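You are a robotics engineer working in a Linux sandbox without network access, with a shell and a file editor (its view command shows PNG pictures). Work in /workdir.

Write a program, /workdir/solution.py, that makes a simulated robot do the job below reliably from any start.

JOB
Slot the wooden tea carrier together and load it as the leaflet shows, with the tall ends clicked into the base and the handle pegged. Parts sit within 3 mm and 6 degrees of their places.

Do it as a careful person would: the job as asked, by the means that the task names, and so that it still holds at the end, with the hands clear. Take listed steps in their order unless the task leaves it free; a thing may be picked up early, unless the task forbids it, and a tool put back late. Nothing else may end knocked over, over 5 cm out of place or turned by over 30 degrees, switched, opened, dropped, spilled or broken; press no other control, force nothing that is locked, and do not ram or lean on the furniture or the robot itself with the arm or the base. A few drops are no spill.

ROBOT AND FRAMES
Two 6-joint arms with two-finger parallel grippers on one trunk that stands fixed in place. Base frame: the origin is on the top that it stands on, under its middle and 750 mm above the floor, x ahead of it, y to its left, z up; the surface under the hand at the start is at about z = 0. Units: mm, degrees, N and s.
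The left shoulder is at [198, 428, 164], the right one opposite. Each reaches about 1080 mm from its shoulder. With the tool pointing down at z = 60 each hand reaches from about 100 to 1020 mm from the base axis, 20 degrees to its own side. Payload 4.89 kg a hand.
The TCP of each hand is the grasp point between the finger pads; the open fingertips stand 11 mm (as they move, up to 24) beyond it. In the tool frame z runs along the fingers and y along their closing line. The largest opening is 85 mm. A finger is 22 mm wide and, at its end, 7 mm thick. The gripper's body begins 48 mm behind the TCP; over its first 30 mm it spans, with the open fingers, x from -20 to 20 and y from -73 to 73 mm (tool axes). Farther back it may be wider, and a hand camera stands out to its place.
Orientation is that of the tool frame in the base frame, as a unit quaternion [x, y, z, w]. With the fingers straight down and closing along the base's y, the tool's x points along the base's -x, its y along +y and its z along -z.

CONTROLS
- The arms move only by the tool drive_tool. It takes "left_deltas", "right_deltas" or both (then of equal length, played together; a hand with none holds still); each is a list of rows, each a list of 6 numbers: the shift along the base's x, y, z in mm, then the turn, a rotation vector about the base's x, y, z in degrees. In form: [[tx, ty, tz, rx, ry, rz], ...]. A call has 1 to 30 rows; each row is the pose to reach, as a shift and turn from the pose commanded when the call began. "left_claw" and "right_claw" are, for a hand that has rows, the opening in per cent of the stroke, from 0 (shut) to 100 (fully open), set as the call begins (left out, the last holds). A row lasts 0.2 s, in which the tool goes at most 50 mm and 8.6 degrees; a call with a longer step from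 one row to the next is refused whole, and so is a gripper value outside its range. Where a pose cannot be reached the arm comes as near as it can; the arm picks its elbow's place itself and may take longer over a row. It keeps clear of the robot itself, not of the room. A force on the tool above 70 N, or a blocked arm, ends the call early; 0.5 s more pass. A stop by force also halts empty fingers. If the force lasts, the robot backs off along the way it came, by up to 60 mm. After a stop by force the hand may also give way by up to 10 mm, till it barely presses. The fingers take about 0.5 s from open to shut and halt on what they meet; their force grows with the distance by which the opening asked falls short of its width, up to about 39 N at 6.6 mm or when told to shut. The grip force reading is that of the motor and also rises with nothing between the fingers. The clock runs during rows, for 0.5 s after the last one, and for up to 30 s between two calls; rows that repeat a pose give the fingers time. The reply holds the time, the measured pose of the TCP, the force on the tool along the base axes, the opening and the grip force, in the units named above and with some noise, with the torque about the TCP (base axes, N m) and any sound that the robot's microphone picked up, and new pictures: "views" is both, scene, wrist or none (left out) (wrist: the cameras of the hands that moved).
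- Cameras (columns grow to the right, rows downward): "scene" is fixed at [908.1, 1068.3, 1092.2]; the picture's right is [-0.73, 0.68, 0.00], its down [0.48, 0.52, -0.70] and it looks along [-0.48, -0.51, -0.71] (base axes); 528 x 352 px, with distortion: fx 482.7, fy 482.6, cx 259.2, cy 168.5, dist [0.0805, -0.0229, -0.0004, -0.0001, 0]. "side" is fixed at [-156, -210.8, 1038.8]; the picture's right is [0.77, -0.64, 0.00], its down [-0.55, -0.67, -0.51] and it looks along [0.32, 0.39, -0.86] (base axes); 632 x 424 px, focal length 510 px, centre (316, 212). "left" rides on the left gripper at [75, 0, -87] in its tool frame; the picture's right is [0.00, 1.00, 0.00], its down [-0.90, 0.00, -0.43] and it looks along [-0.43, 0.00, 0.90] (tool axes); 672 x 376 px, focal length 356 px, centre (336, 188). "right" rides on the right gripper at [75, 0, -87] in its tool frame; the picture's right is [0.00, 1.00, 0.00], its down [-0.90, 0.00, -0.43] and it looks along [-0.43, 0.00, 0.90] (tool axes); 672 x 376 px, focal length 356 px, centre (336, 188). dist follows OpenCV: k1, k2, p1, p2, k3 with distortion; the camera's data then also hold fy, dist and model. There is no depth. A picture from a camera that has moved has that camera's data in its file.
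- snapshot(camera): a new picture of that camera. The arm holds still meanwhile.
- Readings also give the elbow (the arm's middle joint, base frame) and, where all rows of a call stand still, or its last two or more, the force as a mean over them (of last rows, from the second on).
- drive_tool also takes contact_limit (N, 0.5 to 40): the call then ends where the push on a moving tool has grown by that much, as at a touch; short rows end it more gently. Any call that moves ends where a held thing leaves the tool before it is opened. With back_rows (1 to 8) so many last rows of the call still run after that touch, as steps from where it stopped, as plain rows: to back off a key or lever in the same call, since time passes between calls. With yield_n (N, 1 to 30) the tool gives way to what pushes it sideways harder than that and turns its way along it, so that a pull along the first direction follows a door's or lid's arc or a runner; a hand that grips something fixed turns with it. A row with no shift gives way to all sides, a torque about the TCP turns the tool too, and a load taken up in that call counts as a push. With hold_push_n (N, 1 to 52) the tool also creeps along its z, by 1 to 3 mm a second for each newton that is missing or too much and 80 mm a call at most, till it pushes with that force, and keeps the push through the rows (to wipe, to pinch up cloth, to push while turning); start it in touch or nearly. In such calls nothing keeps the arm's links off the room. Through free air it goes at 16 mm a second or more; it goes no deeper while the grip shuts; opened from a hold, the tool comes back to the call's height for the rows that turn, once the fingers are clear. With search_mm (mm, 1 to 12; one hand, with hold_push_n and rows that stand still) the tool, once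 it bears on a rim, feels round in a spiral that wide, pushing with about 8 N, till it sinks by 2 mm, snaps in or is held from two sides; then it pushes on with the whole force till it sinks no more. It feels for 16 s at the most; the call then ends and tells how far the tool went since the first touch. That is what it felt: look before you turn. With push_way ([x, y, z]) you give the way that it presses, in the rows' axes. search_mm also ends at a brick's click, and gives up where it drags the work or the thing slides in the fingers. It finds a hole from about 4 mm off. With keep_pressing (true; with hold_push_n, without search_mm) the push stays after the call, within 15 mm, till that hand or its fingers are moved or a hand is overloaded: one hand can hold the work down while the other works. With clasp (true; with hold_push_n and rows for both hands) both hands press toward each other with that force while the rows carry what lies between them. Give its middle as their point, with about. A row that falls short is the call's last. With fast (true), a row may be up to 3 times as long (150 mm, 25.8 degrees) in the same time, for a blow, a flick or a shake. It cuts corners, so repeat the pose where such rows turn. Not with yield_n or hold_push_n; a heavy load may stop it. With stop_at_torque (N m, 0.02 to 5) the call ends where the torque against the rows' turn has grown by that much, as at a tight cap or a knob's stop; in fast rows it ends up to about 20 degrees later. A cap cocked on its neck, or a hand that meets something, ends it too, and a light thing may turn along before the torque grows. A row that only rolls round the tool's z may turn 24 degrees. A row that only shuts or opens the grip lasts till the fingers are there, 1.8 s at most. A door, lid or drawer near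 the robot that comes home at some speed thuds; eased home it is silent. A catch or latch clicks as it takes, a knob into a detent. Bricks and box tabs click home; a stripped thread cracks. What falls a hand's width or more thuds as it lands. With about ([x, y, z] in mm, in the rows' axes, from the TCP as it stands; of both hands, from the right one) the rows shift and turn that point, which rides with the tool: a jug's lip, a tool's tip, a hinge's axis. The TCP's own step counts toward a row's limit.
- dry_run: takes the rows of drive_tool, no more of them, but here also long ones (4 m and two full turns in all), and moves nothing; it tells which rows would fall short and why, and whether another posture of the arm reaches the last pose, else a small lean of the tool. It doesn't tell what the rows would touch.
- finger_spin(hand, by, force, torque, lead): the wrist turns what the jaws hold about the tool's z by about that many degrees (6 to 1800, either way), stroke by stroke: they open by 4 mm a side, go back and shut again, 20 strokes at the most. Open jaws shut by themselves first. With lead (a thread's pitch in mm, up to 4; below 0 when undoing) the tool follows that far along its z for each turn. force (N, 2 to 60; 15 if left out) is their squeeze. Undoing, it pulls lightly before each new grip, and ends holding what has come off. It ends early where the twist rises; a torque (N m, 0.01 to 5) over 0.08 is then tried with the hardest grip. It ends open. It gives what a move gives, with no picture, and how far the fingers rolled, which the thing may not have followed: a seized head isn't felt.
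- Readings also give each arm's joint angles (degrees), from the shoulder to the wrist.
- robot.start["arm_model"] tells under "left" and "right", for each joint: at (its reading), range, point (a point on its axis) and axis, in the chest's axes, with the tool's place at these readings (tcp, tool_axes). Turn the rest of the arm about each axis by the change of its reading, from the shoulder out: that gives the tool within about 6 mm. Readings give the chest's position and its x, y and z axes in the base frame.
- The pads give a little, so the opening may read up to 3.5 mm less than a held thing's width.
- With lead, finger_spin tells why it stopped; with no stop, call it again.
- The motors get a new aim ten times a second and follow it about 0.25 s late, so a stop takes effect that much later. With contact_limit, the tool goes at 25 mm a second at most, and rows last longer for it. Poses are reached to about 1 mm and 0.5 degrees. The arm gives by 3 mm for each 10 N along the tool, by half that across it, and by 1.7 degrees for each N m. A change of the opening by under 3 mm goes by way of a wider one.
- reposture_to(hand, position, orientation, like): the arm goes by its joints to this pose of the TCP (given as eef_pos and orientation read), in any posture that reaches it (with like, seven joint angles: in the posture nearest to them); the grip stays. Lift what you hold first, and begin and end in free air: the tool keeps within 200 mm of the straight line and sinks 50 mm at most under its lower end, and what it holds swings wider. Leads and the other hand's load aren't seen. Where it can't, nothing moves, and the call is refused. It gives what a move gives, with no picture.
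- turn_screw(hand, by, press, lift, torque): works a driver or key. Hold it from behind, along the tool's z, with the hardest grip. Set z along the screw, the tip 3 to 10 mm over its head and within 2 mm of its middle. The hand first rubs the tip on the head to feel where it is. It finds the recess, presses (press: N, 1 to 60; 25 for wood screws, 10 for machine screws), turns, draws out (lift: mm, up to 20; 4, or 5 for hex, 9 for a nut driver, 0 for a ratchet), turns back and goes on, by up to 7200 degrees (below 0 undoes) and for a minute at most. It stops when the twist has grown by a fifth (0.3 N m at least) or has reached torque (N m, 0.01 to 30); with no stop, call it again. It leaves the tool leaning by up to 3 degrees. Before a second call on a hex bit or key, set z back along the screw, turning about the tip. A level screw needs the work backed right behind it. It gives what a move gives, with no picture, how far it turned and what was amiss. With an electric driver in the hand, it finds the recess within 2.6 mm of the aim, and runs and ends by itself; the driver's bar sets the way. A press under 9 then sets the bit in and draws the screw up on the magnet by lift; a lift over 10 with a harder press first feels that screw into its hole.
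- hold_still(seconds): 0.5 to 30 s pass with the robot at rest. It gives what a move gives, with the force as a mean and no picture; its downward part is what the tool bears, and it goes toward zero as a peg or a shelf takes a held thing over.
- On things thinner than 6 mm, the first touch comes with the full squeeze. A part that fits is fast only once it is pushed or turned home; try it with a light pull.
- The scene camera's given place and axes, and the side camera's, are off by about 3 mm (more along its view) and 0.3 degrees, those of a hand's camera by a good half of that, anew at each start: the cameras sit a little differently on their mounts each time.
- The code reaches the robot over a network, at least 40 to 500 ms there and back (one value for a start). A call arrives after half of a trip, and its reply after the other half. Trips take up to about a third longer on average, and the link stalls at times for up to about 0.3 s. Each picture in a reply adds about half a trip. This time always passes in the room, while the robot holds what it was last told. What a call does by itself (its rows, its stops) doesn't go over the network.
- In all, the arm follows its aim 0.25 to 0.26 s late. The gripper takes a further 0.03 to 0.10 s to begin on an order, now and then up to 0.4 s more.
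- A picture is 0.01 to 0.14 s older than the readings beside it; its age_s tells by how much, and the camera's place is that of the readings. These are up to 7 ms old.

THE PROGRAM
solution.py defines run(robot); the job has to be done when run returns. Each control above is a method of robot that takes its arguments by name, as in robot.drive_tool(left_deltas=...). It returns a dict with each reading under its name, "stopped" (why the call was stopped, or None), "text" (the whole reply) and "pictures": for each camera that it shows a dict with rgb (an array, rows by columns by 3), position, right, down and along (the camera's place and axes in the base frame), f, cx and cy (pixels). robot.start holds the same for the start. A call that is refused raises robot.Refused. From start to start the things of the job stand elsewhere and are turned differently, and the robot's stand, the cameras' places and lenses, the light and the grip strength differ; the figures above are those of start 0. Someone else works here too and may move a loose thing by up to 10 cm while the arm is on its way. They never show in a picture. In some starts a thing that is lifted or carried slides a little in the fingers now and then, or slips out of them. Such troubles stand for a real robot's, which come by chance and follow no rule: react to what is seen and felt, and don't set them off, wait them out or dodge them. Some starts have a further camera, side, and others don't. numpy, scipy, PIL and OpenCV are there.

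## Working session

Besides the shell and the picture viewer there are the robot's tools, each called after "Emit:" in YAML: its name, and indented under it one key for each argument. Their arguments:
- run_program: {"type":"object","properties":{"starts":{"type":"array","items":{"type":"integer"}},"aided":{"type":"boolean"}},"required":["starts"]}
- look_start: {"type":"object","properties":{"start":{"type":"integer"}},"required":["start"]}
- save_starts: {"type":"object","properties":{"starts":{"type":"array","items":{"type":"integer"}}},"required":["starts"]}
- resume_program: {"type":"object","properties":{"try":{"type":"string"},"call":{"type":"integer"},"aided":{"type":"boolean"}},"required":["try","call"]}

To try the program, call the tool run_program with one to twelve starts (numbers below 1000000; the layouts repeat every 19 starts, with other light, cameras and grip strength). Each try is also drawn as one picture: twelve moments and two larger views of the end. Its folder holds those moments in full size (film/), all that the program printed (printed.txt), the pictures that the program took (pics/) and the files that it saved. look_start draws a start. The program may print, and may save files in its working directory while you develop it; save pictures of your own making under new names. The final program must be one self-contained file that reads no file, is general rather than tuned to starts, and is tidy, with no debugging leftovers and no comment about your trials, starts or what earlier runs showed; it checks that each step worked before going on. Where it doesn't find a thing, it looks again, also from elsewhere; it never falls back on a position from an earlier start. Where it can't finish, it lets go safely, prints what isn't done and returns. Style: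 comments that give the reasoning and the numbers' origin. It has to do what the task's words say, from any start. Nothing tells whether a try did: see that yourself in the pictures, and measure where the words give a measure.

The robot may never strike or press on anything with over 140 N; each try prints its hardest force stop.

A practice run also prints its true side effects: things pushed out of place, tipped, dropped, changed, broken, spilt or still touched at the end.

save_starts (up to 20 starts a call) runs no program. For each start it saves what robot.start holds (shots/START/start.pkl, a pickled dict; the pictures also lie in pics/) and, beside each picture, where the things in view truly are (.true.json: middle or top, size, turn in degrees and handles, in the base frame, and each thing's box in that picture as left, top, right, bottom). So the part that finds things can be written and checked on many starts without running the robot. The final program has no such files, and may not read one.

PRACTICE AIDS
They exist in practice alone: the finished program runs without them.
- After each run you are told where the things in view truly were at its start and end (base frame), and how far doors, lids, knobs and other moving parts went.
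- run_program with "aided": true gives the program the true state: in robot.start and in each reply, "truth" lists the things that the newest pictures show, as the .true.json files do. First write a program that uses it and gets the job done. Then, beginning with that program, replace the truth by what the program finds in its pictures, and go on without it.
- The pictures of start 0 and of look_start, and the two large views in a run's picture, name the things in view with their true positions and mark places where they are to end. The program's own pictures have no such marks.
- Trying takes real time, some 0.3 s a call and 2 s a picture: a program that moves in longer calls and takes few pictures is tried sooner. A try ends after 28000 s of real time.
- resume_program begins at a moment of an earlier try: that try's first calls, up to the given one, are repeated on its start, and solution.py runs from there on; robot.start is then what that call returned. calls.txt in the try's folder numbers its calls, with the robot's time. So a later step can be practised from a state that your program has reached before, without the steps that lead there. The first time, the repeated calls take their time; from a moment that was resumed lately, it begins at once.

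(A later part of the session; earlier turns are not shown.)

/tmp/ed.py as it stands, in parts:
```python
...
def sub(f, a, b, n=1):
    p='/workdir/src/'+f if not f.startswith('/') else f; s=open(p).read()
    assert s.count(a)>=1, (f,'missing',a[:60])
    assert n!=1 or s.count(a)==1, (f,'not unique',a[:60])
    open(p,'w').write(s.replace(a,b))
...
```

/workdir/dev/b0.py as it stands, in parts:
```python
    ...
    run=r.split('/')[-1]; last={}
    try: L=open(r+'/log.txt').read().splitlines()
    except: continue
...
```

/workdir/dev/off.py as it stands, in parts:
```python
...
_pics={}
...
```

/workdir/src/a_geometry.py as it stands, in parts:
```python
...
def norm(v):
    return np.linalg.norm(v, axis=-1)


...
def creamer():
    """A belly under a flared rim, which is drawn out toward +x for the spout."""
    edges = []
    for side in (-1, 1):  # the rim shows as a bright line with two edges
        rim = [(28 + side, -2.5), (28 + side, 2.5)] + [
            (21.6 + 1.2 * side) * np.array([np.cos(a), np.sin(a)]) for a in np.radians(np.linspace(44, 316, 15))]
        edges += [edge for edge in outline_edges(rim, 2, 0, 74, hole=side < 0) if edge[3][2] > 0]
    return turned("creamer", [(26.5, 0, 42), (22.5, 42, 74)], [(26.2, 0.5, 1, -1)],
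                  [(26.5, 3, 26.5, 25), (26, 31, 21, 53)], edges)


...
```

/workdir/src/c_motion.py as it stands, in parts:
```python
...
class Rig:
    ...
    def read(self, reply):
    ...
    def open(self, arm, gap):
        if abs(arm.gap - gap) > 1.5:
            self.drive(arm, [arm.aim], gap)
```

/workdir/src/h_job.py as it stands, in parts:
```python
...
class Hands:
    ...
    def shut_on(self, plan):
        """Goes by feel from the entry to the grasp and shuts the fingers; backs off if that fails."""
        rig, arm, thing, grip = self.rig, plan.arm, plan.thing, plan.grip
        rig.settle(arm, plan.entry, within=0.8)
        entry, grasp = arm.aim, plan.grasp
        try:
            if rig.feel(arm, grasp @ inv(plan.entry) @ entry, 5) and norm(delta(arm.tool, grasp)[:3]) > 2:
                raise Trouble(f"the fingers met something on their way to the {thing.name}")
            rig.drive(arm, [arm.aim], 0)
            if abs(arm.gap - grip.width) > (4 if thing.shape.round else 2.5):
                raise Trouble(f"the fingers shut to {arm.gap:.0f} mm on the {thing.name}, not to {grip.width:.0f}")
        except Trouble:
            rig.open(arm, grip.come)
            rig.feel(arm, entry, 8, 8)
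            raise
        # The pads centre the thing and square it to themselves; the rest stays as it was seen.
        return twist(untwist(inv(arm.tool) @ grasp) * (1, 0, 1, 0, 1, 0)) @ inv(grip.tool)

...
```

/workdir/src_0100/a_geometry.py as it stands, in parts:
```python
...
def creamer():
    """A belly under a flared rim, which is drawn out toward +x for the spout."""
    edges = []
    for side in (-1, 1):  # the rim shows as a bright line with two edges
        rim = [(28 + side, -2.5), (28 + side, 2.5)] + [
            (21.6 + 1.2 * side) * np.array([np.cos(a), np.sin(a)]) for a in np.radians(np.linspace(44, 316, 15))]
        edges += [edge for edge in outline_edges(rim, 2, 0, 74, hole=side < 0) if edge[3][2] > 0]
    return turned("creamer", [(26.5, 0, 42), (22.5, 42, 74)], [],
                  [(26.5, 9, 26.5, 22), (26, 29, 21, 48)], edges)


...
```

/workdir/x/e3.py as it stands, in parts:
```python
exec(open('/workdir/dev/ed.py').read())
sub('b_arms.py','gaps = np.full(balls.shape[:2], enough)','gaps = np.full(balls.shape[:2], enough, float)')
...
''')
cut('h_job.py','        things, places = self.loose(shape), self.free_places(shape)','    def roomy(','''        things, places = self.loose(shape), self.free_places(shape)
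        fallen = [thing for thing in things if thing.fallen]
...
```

```bash
cd /workdir; cat src/d_vision.py
```

```text
# ---------------------------------------------------------------------------------------------
# Seeing: edge models fitted to the hand cameras' pictures
# ---------------------------------------------------------------------------------------------

LINEAR = ((np.arange(256) / 255) ** 2.2).astype(np.float32)  # grey levels as light


def edge_field(rgb):
    """Edge directions as doubled angles, so that an edge's two polarities agree. Contrast is
    relative, for shaded parts to count, and saturates well above the picture's grain."""
    levels = cv2.GaussianBlur(np.log(rgb.astype(np.float32) + 14), (0, 0), 0.8)
    gx, gy = (cv2.Sobel(levels, -1, *order, ksize=3) / 8 for order in ((1, 0), (0, 1)))
    xx, yy, xy = (np.sum(a * b, 2) for a, b in ((gx, gx), (gy, gy), (gx, gy)))
    floor = max(0.06 ** 2, 9 * np.median(xx + yy))
    return np.dstack([xx - yy, 2 * xy]) / (xx + yy + floor)[..., None]


class Sight:
    """What a hand's camera can see from a tool pose, with both arms in its way."""

    def __init__(self, arm, other, tool, q, picture):
        self.arm, self.mount, self.correction = arm, tool @ arm.lens, arm.eye
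        self.f, self.size = picture["f"], np.array(picture["rgb"].shape[1::-1])
        self.centre = np.array([picture["cx"], picture["cy"]]) - 0.5  # as an array index
        self.hands = [Thing(hand_shape(round(arm.gap)), tool),
                      Thing(hand_shape(round(other.gap)), other.tool)]
        self.links = np.concatenate(arm.link_balls(q)[0][:3] + other.link_balls(other.q)[0], 1)[0]

    @property
    def camera(self):
        return self.mount @ self.correction

    def project(self, points):
        """Array indices (column, row) of points; far outside for those behind the camera."""
        local = apply(inv(self.camera), points)
        return self.centre + self.f * local[..., :2] / np.maximum(local[..., 2:], 1e-3)

    def inside(self, pixels, border=2):
        return np.all((pixels > border) & (pixels < self.size - 1 - border), -1)

    def sees(self, points, things, own=None):
        """Which points are in the picture and not behind the robot or one of the things."""
        seen = self.inside(self.project(points), 5)
        seen[seen] = in_sight(self.camera[:3, 3], points[seen], [*self.hands, *things], self.links, own)
        return seen


class View(Sight):
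    """A hand camera's picture."""

    def __init__(self, arm, other, picture):
        super().__init__(arm, other, arm.tool, arm.q, picture)
        self.rgb = np.ascontiguousarray(picture["rgb"])
        self.light = LINEAR[self.rgb]
        self.field = edge_field(self.rgb)

    def blurred(self, pixels):
        view = copy.copy(self)
        view.field = cv2.GaussianBlur(self.field, (0, 0), pixels)
        return view

    def edge_peaks(self, pixels, normals, reach):
        """Along each normal, the offsets and strengths of the four clearest colour steps."""
        offsets = np.arange(-reach - 1.5, reach + 1.6, 0.5)
        grid = pixels[:, None] + offsets[:, None] * normals[:, None]
        along = normals[:, None, ::-1] * (1, -1)
        profile = sum(cv2.remap(self.light, (grid + k * along).astype(np.float32), None,
                                cv2.INTER_CUBIC, borderMode=cv2.BORDER_REPLICATE) for k in (-1, 0, 1)) / 3
        profile = np.maximum(profile, 0)
        # A step is placed in linear light, where blur does not shift it, and weighed in grey levels.
        rise = norm(profile[:, 2:] - profile[:, :-2])
        grey = norm(np.sqrt(profile[:, 2:] + 0.002) - np.sqrt(profile[:, :-2] + 0.002))
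        before, at, after = rise[:, :-2], rise[:, 1:-1], rise[:, 2:]
        strength = np.where((at >= before) & (at > after), grey[:, 1:-1], 0)
        where = offsets[2:-2] + 0.25 * (before - after) / np.minimum(before - 2 * at + after, -1e-9)
        best = np.argsort(-strength, 1)[:, :4]
        return np.take_along_axis(where, best, 1), np.take_along_axis(strength, best, 1)


def in_sight(eye, points, things, balls, own=None):
    """Which points the eye sees past the things and the balls. The points lie on `own`."""
    seen = np.ones(len(points), bool)
    rays = points - eye
    lengths = norm(rays)
    rays = rays / lengths[:, None]

    def passing(centres):
        """How near each ray comes to each centre."""
        ahead = (centres - eye) @ rays.T
        nearest = np.clip(ahead, 0, lengths)
        return np.sqrt(np.maximum(norm(centres - eye)[:, None] ** 2 - nearest * (2 * ahead - nearest), 0))

    if len(balls):
        seen &= np.all(passing(balls[:, :3]) > balls[:, 3:], 0)
    for thing in things:
        near = seen & (passing(thing.middle[None])[0] < thing.shape.radius)
        if near.any():
            to_thing = inv(thing.pose)
            local = apply(to_thing, eye), apply(to_thing, points[near])
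            grow = 1.5 if thing is not own else -4.0 if thing.shape.round else -1.0
            seen[near] = ~np.any([solid.hides(*local, grow) for solid in thing.shape.solids], 0)
    return seen


def edges_in(view, members, things):
    """Points and tangents of the members' edges that the view shows apart from each other."""
    found = []
    for number, thing in enumerate(members):
        points, tangents, edge = thing.shape.edges_seen_from(apply(inv(thing.pose), view.camera[:3, 3]))
        # A peg's shaft is dark, and does not show against the table.
        seen = (points[:, 2] > PEG_SHAFT) | (thing.shape is not PEG or thing.pose[2, 3] > 60)
        points = apply(thing.pose, points)
        seen &= view.sees(points, {*things, *members}, thing)
        found.append(np.c_[points, tangents @ thing.pose[:3, :3].T, edge + 1000 * number][seen])
    found = np.vstack(found)
    pixels = view.project(found[:, :3])
    ahead = view.project(found[:, :3] + found[:, 3:6]) - pixels
    scale = view.f / norm(found[:, :3] - view.camera[:3, 3])
    keep = norm(ahead) > 0.25 * scale  # not seen end-on
    return found[keep, :3], found[keep, 3:6], found[keep, 6]


def picture_normals(view, points, tangents):
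    pixels = view.project(points)
    return pixels, unit(view.project(points + tangents) - pixels)[..., ::-1] * (1, -1)


class Body:
    """Things that move as one in a fit. `spread` is how far they may be off: shifts and turns
    in the axes of `frame`. Riders move along, but their edges do not count."""

    def __init__(self, members, spread=(1,) * 6, frame=None, riders=()):
        self.members, self.spread = members, np.maximum(spread, 1e-3)
        # Rebuilt from six numbers, since rounding errors in a rotation would grow from fit to fit.
        self.frame = self.prior = twist(untwist(members[0].pose if frame is None else frame))
        self.offsets = {thing: twist(untwist(inv(self.frame) @ thing.pose)) for thing in (*members, *riders)}

    def shift(self, step):
        self.place(self.frame @ twist(step))

    def place(self, frame):
        self.frame = frame
        for thing, offset in self.offsets.items():
            thing.pose = frame @ offset


def levelled(group):
    """The body of the carrier or of a rack, set flat on the table. In a fit it may rise by
    about 1 mm, as the arms' readings are off by that much from place to place."""
    loose = [thing for thing in group if thing.shape.round or thing.shape is BAR]
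    body = Body([thing for thing in group if thing not in loose], [4, 4, 1, 0.1, 0.1, 2], riders=loose)
    body.prior = pose(*body.frame[:2, 3], 0, yaw_of(body.frame))
    body.place(body.prior)
    return body


class Mount:
    """Views whose cameras move as one in a fit, by about so many mm and degrees."""

    def __init__(self, views, shift=2.0, turn=0.35):  # what mounts and readings are off by
        self.views, self.spread = views, np.repeat([shift, turn], 3)
        self.frame = self.prior = np.eye(4)

    def shift(self, step):
        self.frame = self.frame @ twist(step)
        for view in self.views:
            view.correction = view.correction @ twist(step)


def mounts_for(views, arm):
    """Lets each view shift by itself, so that it tells only how things stand to each other. The
    views of `arm` stay nearly as they are: they tie the things to that arm's readings."""
    return [Mount([view], 0.2, 0.05) if view.arm is arm else Mount([view]) for view in views]


def fit(views, bodies, things, mounts=(), doubt=(2.0, 1.0, 0.5)):
    """Moves the bodies and the mounts until the bodies' edges lie on those in the views. `doubt`
    is how many pixels the edges may be off, round by round."""
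    movers = [*bodies, *mounts]
    spread = np.concatenate([mover.spread for mover in movers])
    for blur in doubt:
        sightings = []
        for body, view in itertools.product(bodies, views):
            points, tangents, edges = edges_in(view, body.members, things)
            if len(points):
                pixels, normals = picture_normals(view, points, tangents)
                offsets, strengths = view.edge_peaks(pixels, normals, np.ceil(2.5 * blur + 0.5))
                sightings.append((body, view, apply(inv(body.frame), points), normals,
                                  np.sum(pixels * normals, 1)[:, None] + offsets,
                                  strengths ** 2 / (strengths ** 2 + 0.04 ** 2) * (strengths + 0.1),
                                  crowded(pixels, normals, edges)))
        for _ in range(6):
            off = np.concatenate([untwist(inv(mover.prior) @ mover.frame) for mover in movers])
            normal, right = np.diag(spread ** -2.0), -off / spread ** 2
            for body, view, local, normals, peaks, strengths, crowd in sightings:
                to_camera = inv(view.camera) @ body.frame
                seen = apply(to_camera, local)
                pixels = view.centre + view.f * seen[:, :2] / seen[:, 2:]
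                misses = peaks - np.sum(pixels * normals, 1)[:, None]
                likely = strengths * np.exp(-0.5 * (misses / blur) ** 2)
                miss = np.take_along_axis(misses, likely.argmax(1)[:, None], 1)[:, 0]
                weight = likely.max(1) / (likely.max(1) + 0.05) * np.where(crowd, 0.15, 1) / (0.3 + blur) ** 2
                slope = view.f / seen[:, 2:] * np.c_[normals, -np.sum(normals * seen[:, :2], 1) / seen[:, 2]]
                in_body = slope @ to_camera[:3, :3]
                rows = np.zeros((len(miss), len(movers), 6))
                rows[:, movers.index(body)] = np.c_[in_body, np.radians(np.cross(local, in_body))]
                for mount in mounts:
                    if view in mount.views:
                        rows[:, movers.index(mount)] = -np.c_[slope, np.radians(np.cross(seen, slope))]
                rows = rows.reshape(len(miss), -1)
                normal += rows.T * weight @ rows
                right += rows.T @ (weight * miss)
            for mover, step in zip(movers, np.linalg.solve(normal, right).reshape(-1, 6)):
                mover.shift(step)


def crowded(pixels, normals, edges):
    """Which edge points have another edge running beside them, too near to tell the two apart."""
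    first, second = cKDTree(pixels).query_pairs(7, output_type="ndarray").T
    beside = ((edges[first] != edges[second]) & (np.abs(np.sum(normals[first] * normals[second], 1)) > 0.95)
              & (np.abs(np.sum((pixels[first] - pixels[second]) * normals[first], 1)) < 2.2)
              & (np.abs(np.sum((pixels[first] - pixels[second]) * normals[first], 1)) > 0.5))
    return np.isin(np.arange(len(pixels)), np.r_[first[beside], second[beside]])


def agreement(view, points, tangents, changes, shown=True):
    """How well the picture's edges run along the given ones after each of the pose changes:
    the sum over the points that are shown and in the picture, from -1 to 1 each, and their number."""
    sums, counts = np.zeros((2, len(changes)))
    shown = np.broadcast_to(shown, (len(changes), len(points)))
    to_camera = (inv(view.camera) @ changes).astype(np.float32)
    points, tangents = np.c_[points, np.ones(len(points))].T.astype(np.float32), tangents.T.astype(np.float32)
    for start in range(0, len(changes), 2000):
        part = np.s_[start:start + 2000]
        p, t = to_camera[part, :3] @ points, to_camera[part, :3, :3] @ tangents
        depth = np.maximum(p[:, 2], 1e-3)
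        u, v = p[:, 0] / depth, p[:, 1] / depth
        du, dv = t[:, 0] - u * t[:, 2], t[:, 1] - v * t[:, 2]
        u, v = (np.float32(c) + np.float32(view.f) * w for c, w in zip(view.centre, (u, v)))
        found = cv2.remap(view.field, u, v, cv2.INTER_LINEAR)
        seen = shown[part] & (u > 0) & (u < view.size[0] - 1) & (v > 0) & (v < view.size[1] - 1)
        sums[part] = np.sum(seen * (found[..., 0] * (dv * dv - du * du) - found[..., 1] * 2 * du * dv)
                            / (du * du + dv * dv + 1e-6), 1)
        counts[part] = np.sum(seen, 1)
    return sums, counts


def grid_of(ranges, steps):
    """Pose changes on a grid: six half-ranges and steps, for shifts and turns."""
    axes = [np.arange(-(r // s), r // s + 0.5) * s if r else [0.0] for r, s in zip(ranges, steps)]
    return twist(np.stack(np.meshgrid(*axes, indexing="ij"), -1).reshape(-1, 6))


def scan(views, body, things, ranges, pixels=1.5):
    """Puts the body at the pose on a grid where its edges agree best, so that a fit does not
    settle on a neighbouring edge."""
    middle = body.members[0].middle
    step = pixels * min(norm(view.camera[:3, 3] - middle) / view.f for view in views)
    lever = max(norm(t.middle - body.frame[:3, 3]) + 0.7 * t.shape.radius for t in body.members)
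    changes = grid_of(ranges, [step] * 3 + [np.degrees(step / lever)] * 3)
    frames = body.frame @ changes
    total = np.zeros((2, len(frames)))
    for view in views:
        points, tangents, _ = edges_in(view, body.members, things)
        if len(points):
            few = np.s_[::1 + len(points) // 160]
            total += agreement(view.blurred(pixels / 2), points[few], tangents[few], frames @ inv(body.frame))
    # Long edges agree as well after a shift along them, so of near equals the nearer one wins.
    scores = total[0] / (total[1] + 10) - 0.03 * norm(changes[:, :3, 3]) / max(*ranges[:3], 1)
    body.place(frames[scores.argmax()])
    body.prior = body.frame


def support(views, members, things):
    """The mean agreement of the members' edges with the views where they now stand; it tends
    to 0 where few of them are in sight."""
    total = np.zeros(2)
    for view in views:
        points, tangents, _ = edges_in(view, members, things)
        if len(points):
            total += np.ravel(agreement(view, points, tangents, np.eye(4)[None]))
    return total[0] / (total[1] + 8)
```

```bash
cd /workdir; head -12 dev/off.py; echo; time python3 dev/b5.py err; cp src/a_geometry.py /tmp/a_geo.py; for w in 0.8 0.55; do sed -e "s/(28 + side, -2.5), (28 + side, 2.5)/(28 + $w * side, -2.5), (28 + $w * side, 2.5)/; s/21.6 + 1.2 \* side/21.6 + $w * side/" /tmp/a_geo.py > src/a_geometry.py; ./build.sh >/dev/null; echo $w; python3 dev/b5.py err; done; cp /tmp/a_geo.py src/a_geometry.py; ./build.sh
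```

```text
"offline access to logged states and dumps: job=state(run,call); obj=undump(run,name)"
import warnings; warnings.simplefilter('ignore')
import os; os.environ['OMP_NUM_THREADS']='1'
exec(open('/workdir/dev/vt.py').read())
import io, re
def _un(run, name):
    n=int(run.split('start')[1]); rb=FakeRobot(n%19)
    g={k:v for k,v in globals().items() if isinstance(v,(type,Shape,Thing))}; g['ROBOT']=rb
    class U(pickle.Unpickler):
        def persistent_load(s,k): return g[k]
    return U(open(f'/workdir/runs/{run}/{name}.pkl','rb')).load()
def state(run, call): return _un(run,f'state_{call}')[0]

67 mean [-0.35  0.07  0.49  0.43  0.31] sd [0.98 0.73 2.87 0.13 0.46] max [ 5.96  2.5  15.    0.62  1.  ] min sup 0.15011939815446443
0.8
67 mean [-0.43  0.04  0.76  0.43  0.33] sd [0.98 0.83 3.26 0.12 0.47] max [ 5.96  2.5  15.    0.6   1.  ] min sup 0.13917303733595188
0.55
67 mean [-0.42  0.09  0.61  0.43  0.36] sd [1.01 0.84 3.1  0.12 0.48] max [ 5.96  2.5  15.    0.59  1.  ] min sup 0.13364169181111346
3071 solution.py
real	0m15.203s
user	0m26.124s
sys	0m0.943s
```

```bash
cd /workdir; grep -h " error c.* creamer" runs/03[34]*/log.txt | awk '{print $4,$5}' | sed -E 's/ [0-9.]+$/ ok/' | sort | uniq -c; grep -H " error c.* creamer" runs/03[34]*/log.txt | grep None | sed 's#runs/##; s#/log.txt##' | cut -c1-170; sed -n 12,40p dev/off.py
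```

```text
      2 2 None
     51 2 ok
     14 3 ok
034_start88: error c838 creamer 2 None [0. 0. 0. 0.] sup 0.24 TRUE [ 0.4 39.1 46. ] tilt 0 yaw -3 mine-true [-0.5 -1.9 -0.2] tilt 0.2
034_start88: error c861 creamer 2 None [ 0.  0.  0. -0.] sup 0.26 TRUE [ 1.4 39.  46. ] tilt 0 yaw -3 mine-true [-1.5 -1.8 -0.2] tilt 0.3
def state(run, call): return _un(run,f'state_{call}')[0]
_pics={}
def revive(run, v):
    if run not in _pics: _pics[run]={f[:-5]+'.png':np.array((lambda p:p.get('camera',p))(json.load(open(f)))['position']) for f in glob.glob(f'/workdir/runs/{run}/pics/*.json') if '.true' not in f}
    c=[f for f,p in _pics[run].items() if norm(p-v.position)<0.3]
    f=min(c,key=lambda f:abs(int(f.split('/')[-1].split('_')[0])-v.call))
    v.rgb=cv2.imread(f)[:,:,::-1].copy(); v.light=LINEAR[v.rgb]; v.field=edge_field(v.rgb); v.file=f
def undump(run, name):
    o=_un(run,name)
    for v in o[2]: revive(run,v)
    return o
def truth_at(run, call): return load(f'/workdir/runs/{run}/truth_{call}.pkl')
def views_of(run, first=0, last=10**6, rig=None):
    "the hand pictures of a run as Views (arm gaps open), by call number"
    n=int(run.split('start')[1]); rb=FakeRobot(n%19); rig=rig or Rig(rb); views={}
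    for a in rig.arms: a.tool=moved(a.tool,(420-a.tool[2,3])*Z); a.q=a.solve(a.tool)[0]
    for f in sorted(glob.glob(f'/workdir/runs/{run}/pics/*.png')):
        k=int(f.split('/')[-1].split('_')[0])
        if k==0 or k>last: continue
        arm=[a for a in rig.arms if a.name in f.split('/')[-1]][0]
        p=dict(rb.start['pictures'][arm.name]); p.update(pic_of(f))
        arm.tool=camera_pose(p)@inv(arm.lens); arm.q=arm.solve(arm.tool)[0]
        if k>=first: views[k]=View(arm,rig.other(arm),p)
    return rig,views
```

```bash
cd /workdir; python3 - <<'E'
s=open('dev/off.py').read()
s=s.replace("""    f=min(c,key=lambda f:abs(int(f.split('/')[-1].split('_')[0])-v.call))""","""    num=lambda f:int(f.split('/')[-1].split('_')[0])
    f=min(c,key=lambda f:(round(norm(_pics[run][f]-v.position),2),abs(num(f)-1.06*v.call)))""")
open('dev/off.py','w').write(s)
E
python3 dev/b5.py err;  for w in 0.7; do sed -e "s/(28 + side, -2.5), (28 + side, 2.5)/(28 + $w * side, -2.5), (28 + $w * side, 2.5)/; s/21.6 + 1.2 \* side/21.6 + $w * side/" /tmp/a_geo.py > src/a_geometry.py; ./build.sh >/dev/null; echo $w; python3 dev/b5.py err; done; cp src_0100/a_geometry.py /tmp/a_old.py; python3 - <<'E'
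s=open('/tmp/a_geo.py').read()
s=s.replace("[(26.2, 0.5, 1, -1)],\n                  [(26.5, 3, 26.5, 25), (26, 31, 21, 53)]","[],\n [(26.5, 9, 26.5, 22), (26, 29, 21, 48)]")
open('/workdir/src/a_geometry.py','w').write(s)
E
./build.sh >/dev/null; echo old;  python3 dev/b5.py err; cp /tmp/a_geo.py src/a_geometry.py; ./build.sh; ls runs/033_start65/pics | tail -3; tail -1 runs/033_start65/calls.txt | cut -c1-100
```

```text
67 mean [-0.2   0.02  0.04  0.53  0.06] sd [0.6  0.51 1.05 0.09 0.24] max [2.55 1.34 3.34 0.65 1.  ] min sup 0.2323041003683339
0.7
67 mean [-0.22  0.09  0.01  0.52  0.04] sd [0.61 0.62 1.8  0.07 0.21] max [2.55 1.87 4.89 0.63 1.  ] min sup 0.24420384519240435
old
67 mean [-0.25  0.06  0.12  0.52  0.09] sd [0.7  0.55 1.17 0.11 0.29] max [2.55 1.47 3.   0.64 1.  ] min sup 0.23897206155877365
3071 solution.py
743_left.png
746_right.json
746_right.png
688 1316.8 s snapshot
```

```bash
cd /workdir; python3 - <<'E'
exec(open('/workdir/dev/ed.py').read())
sub('h_job.py','''            if abs(arm.gap - grip.width) > (4 if thing.shape.round else 2.5):
''','''            # A round thing that lies may be caught at a wider or narrower part than was meant.
            if abs(arm.gap - grip.width) > (max(4, grip.rough * grip.width / 4) if thing.shape.round else 2.5):
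''')
E
./build.sh dev/log.py
```

```text
3214 solution.py
```

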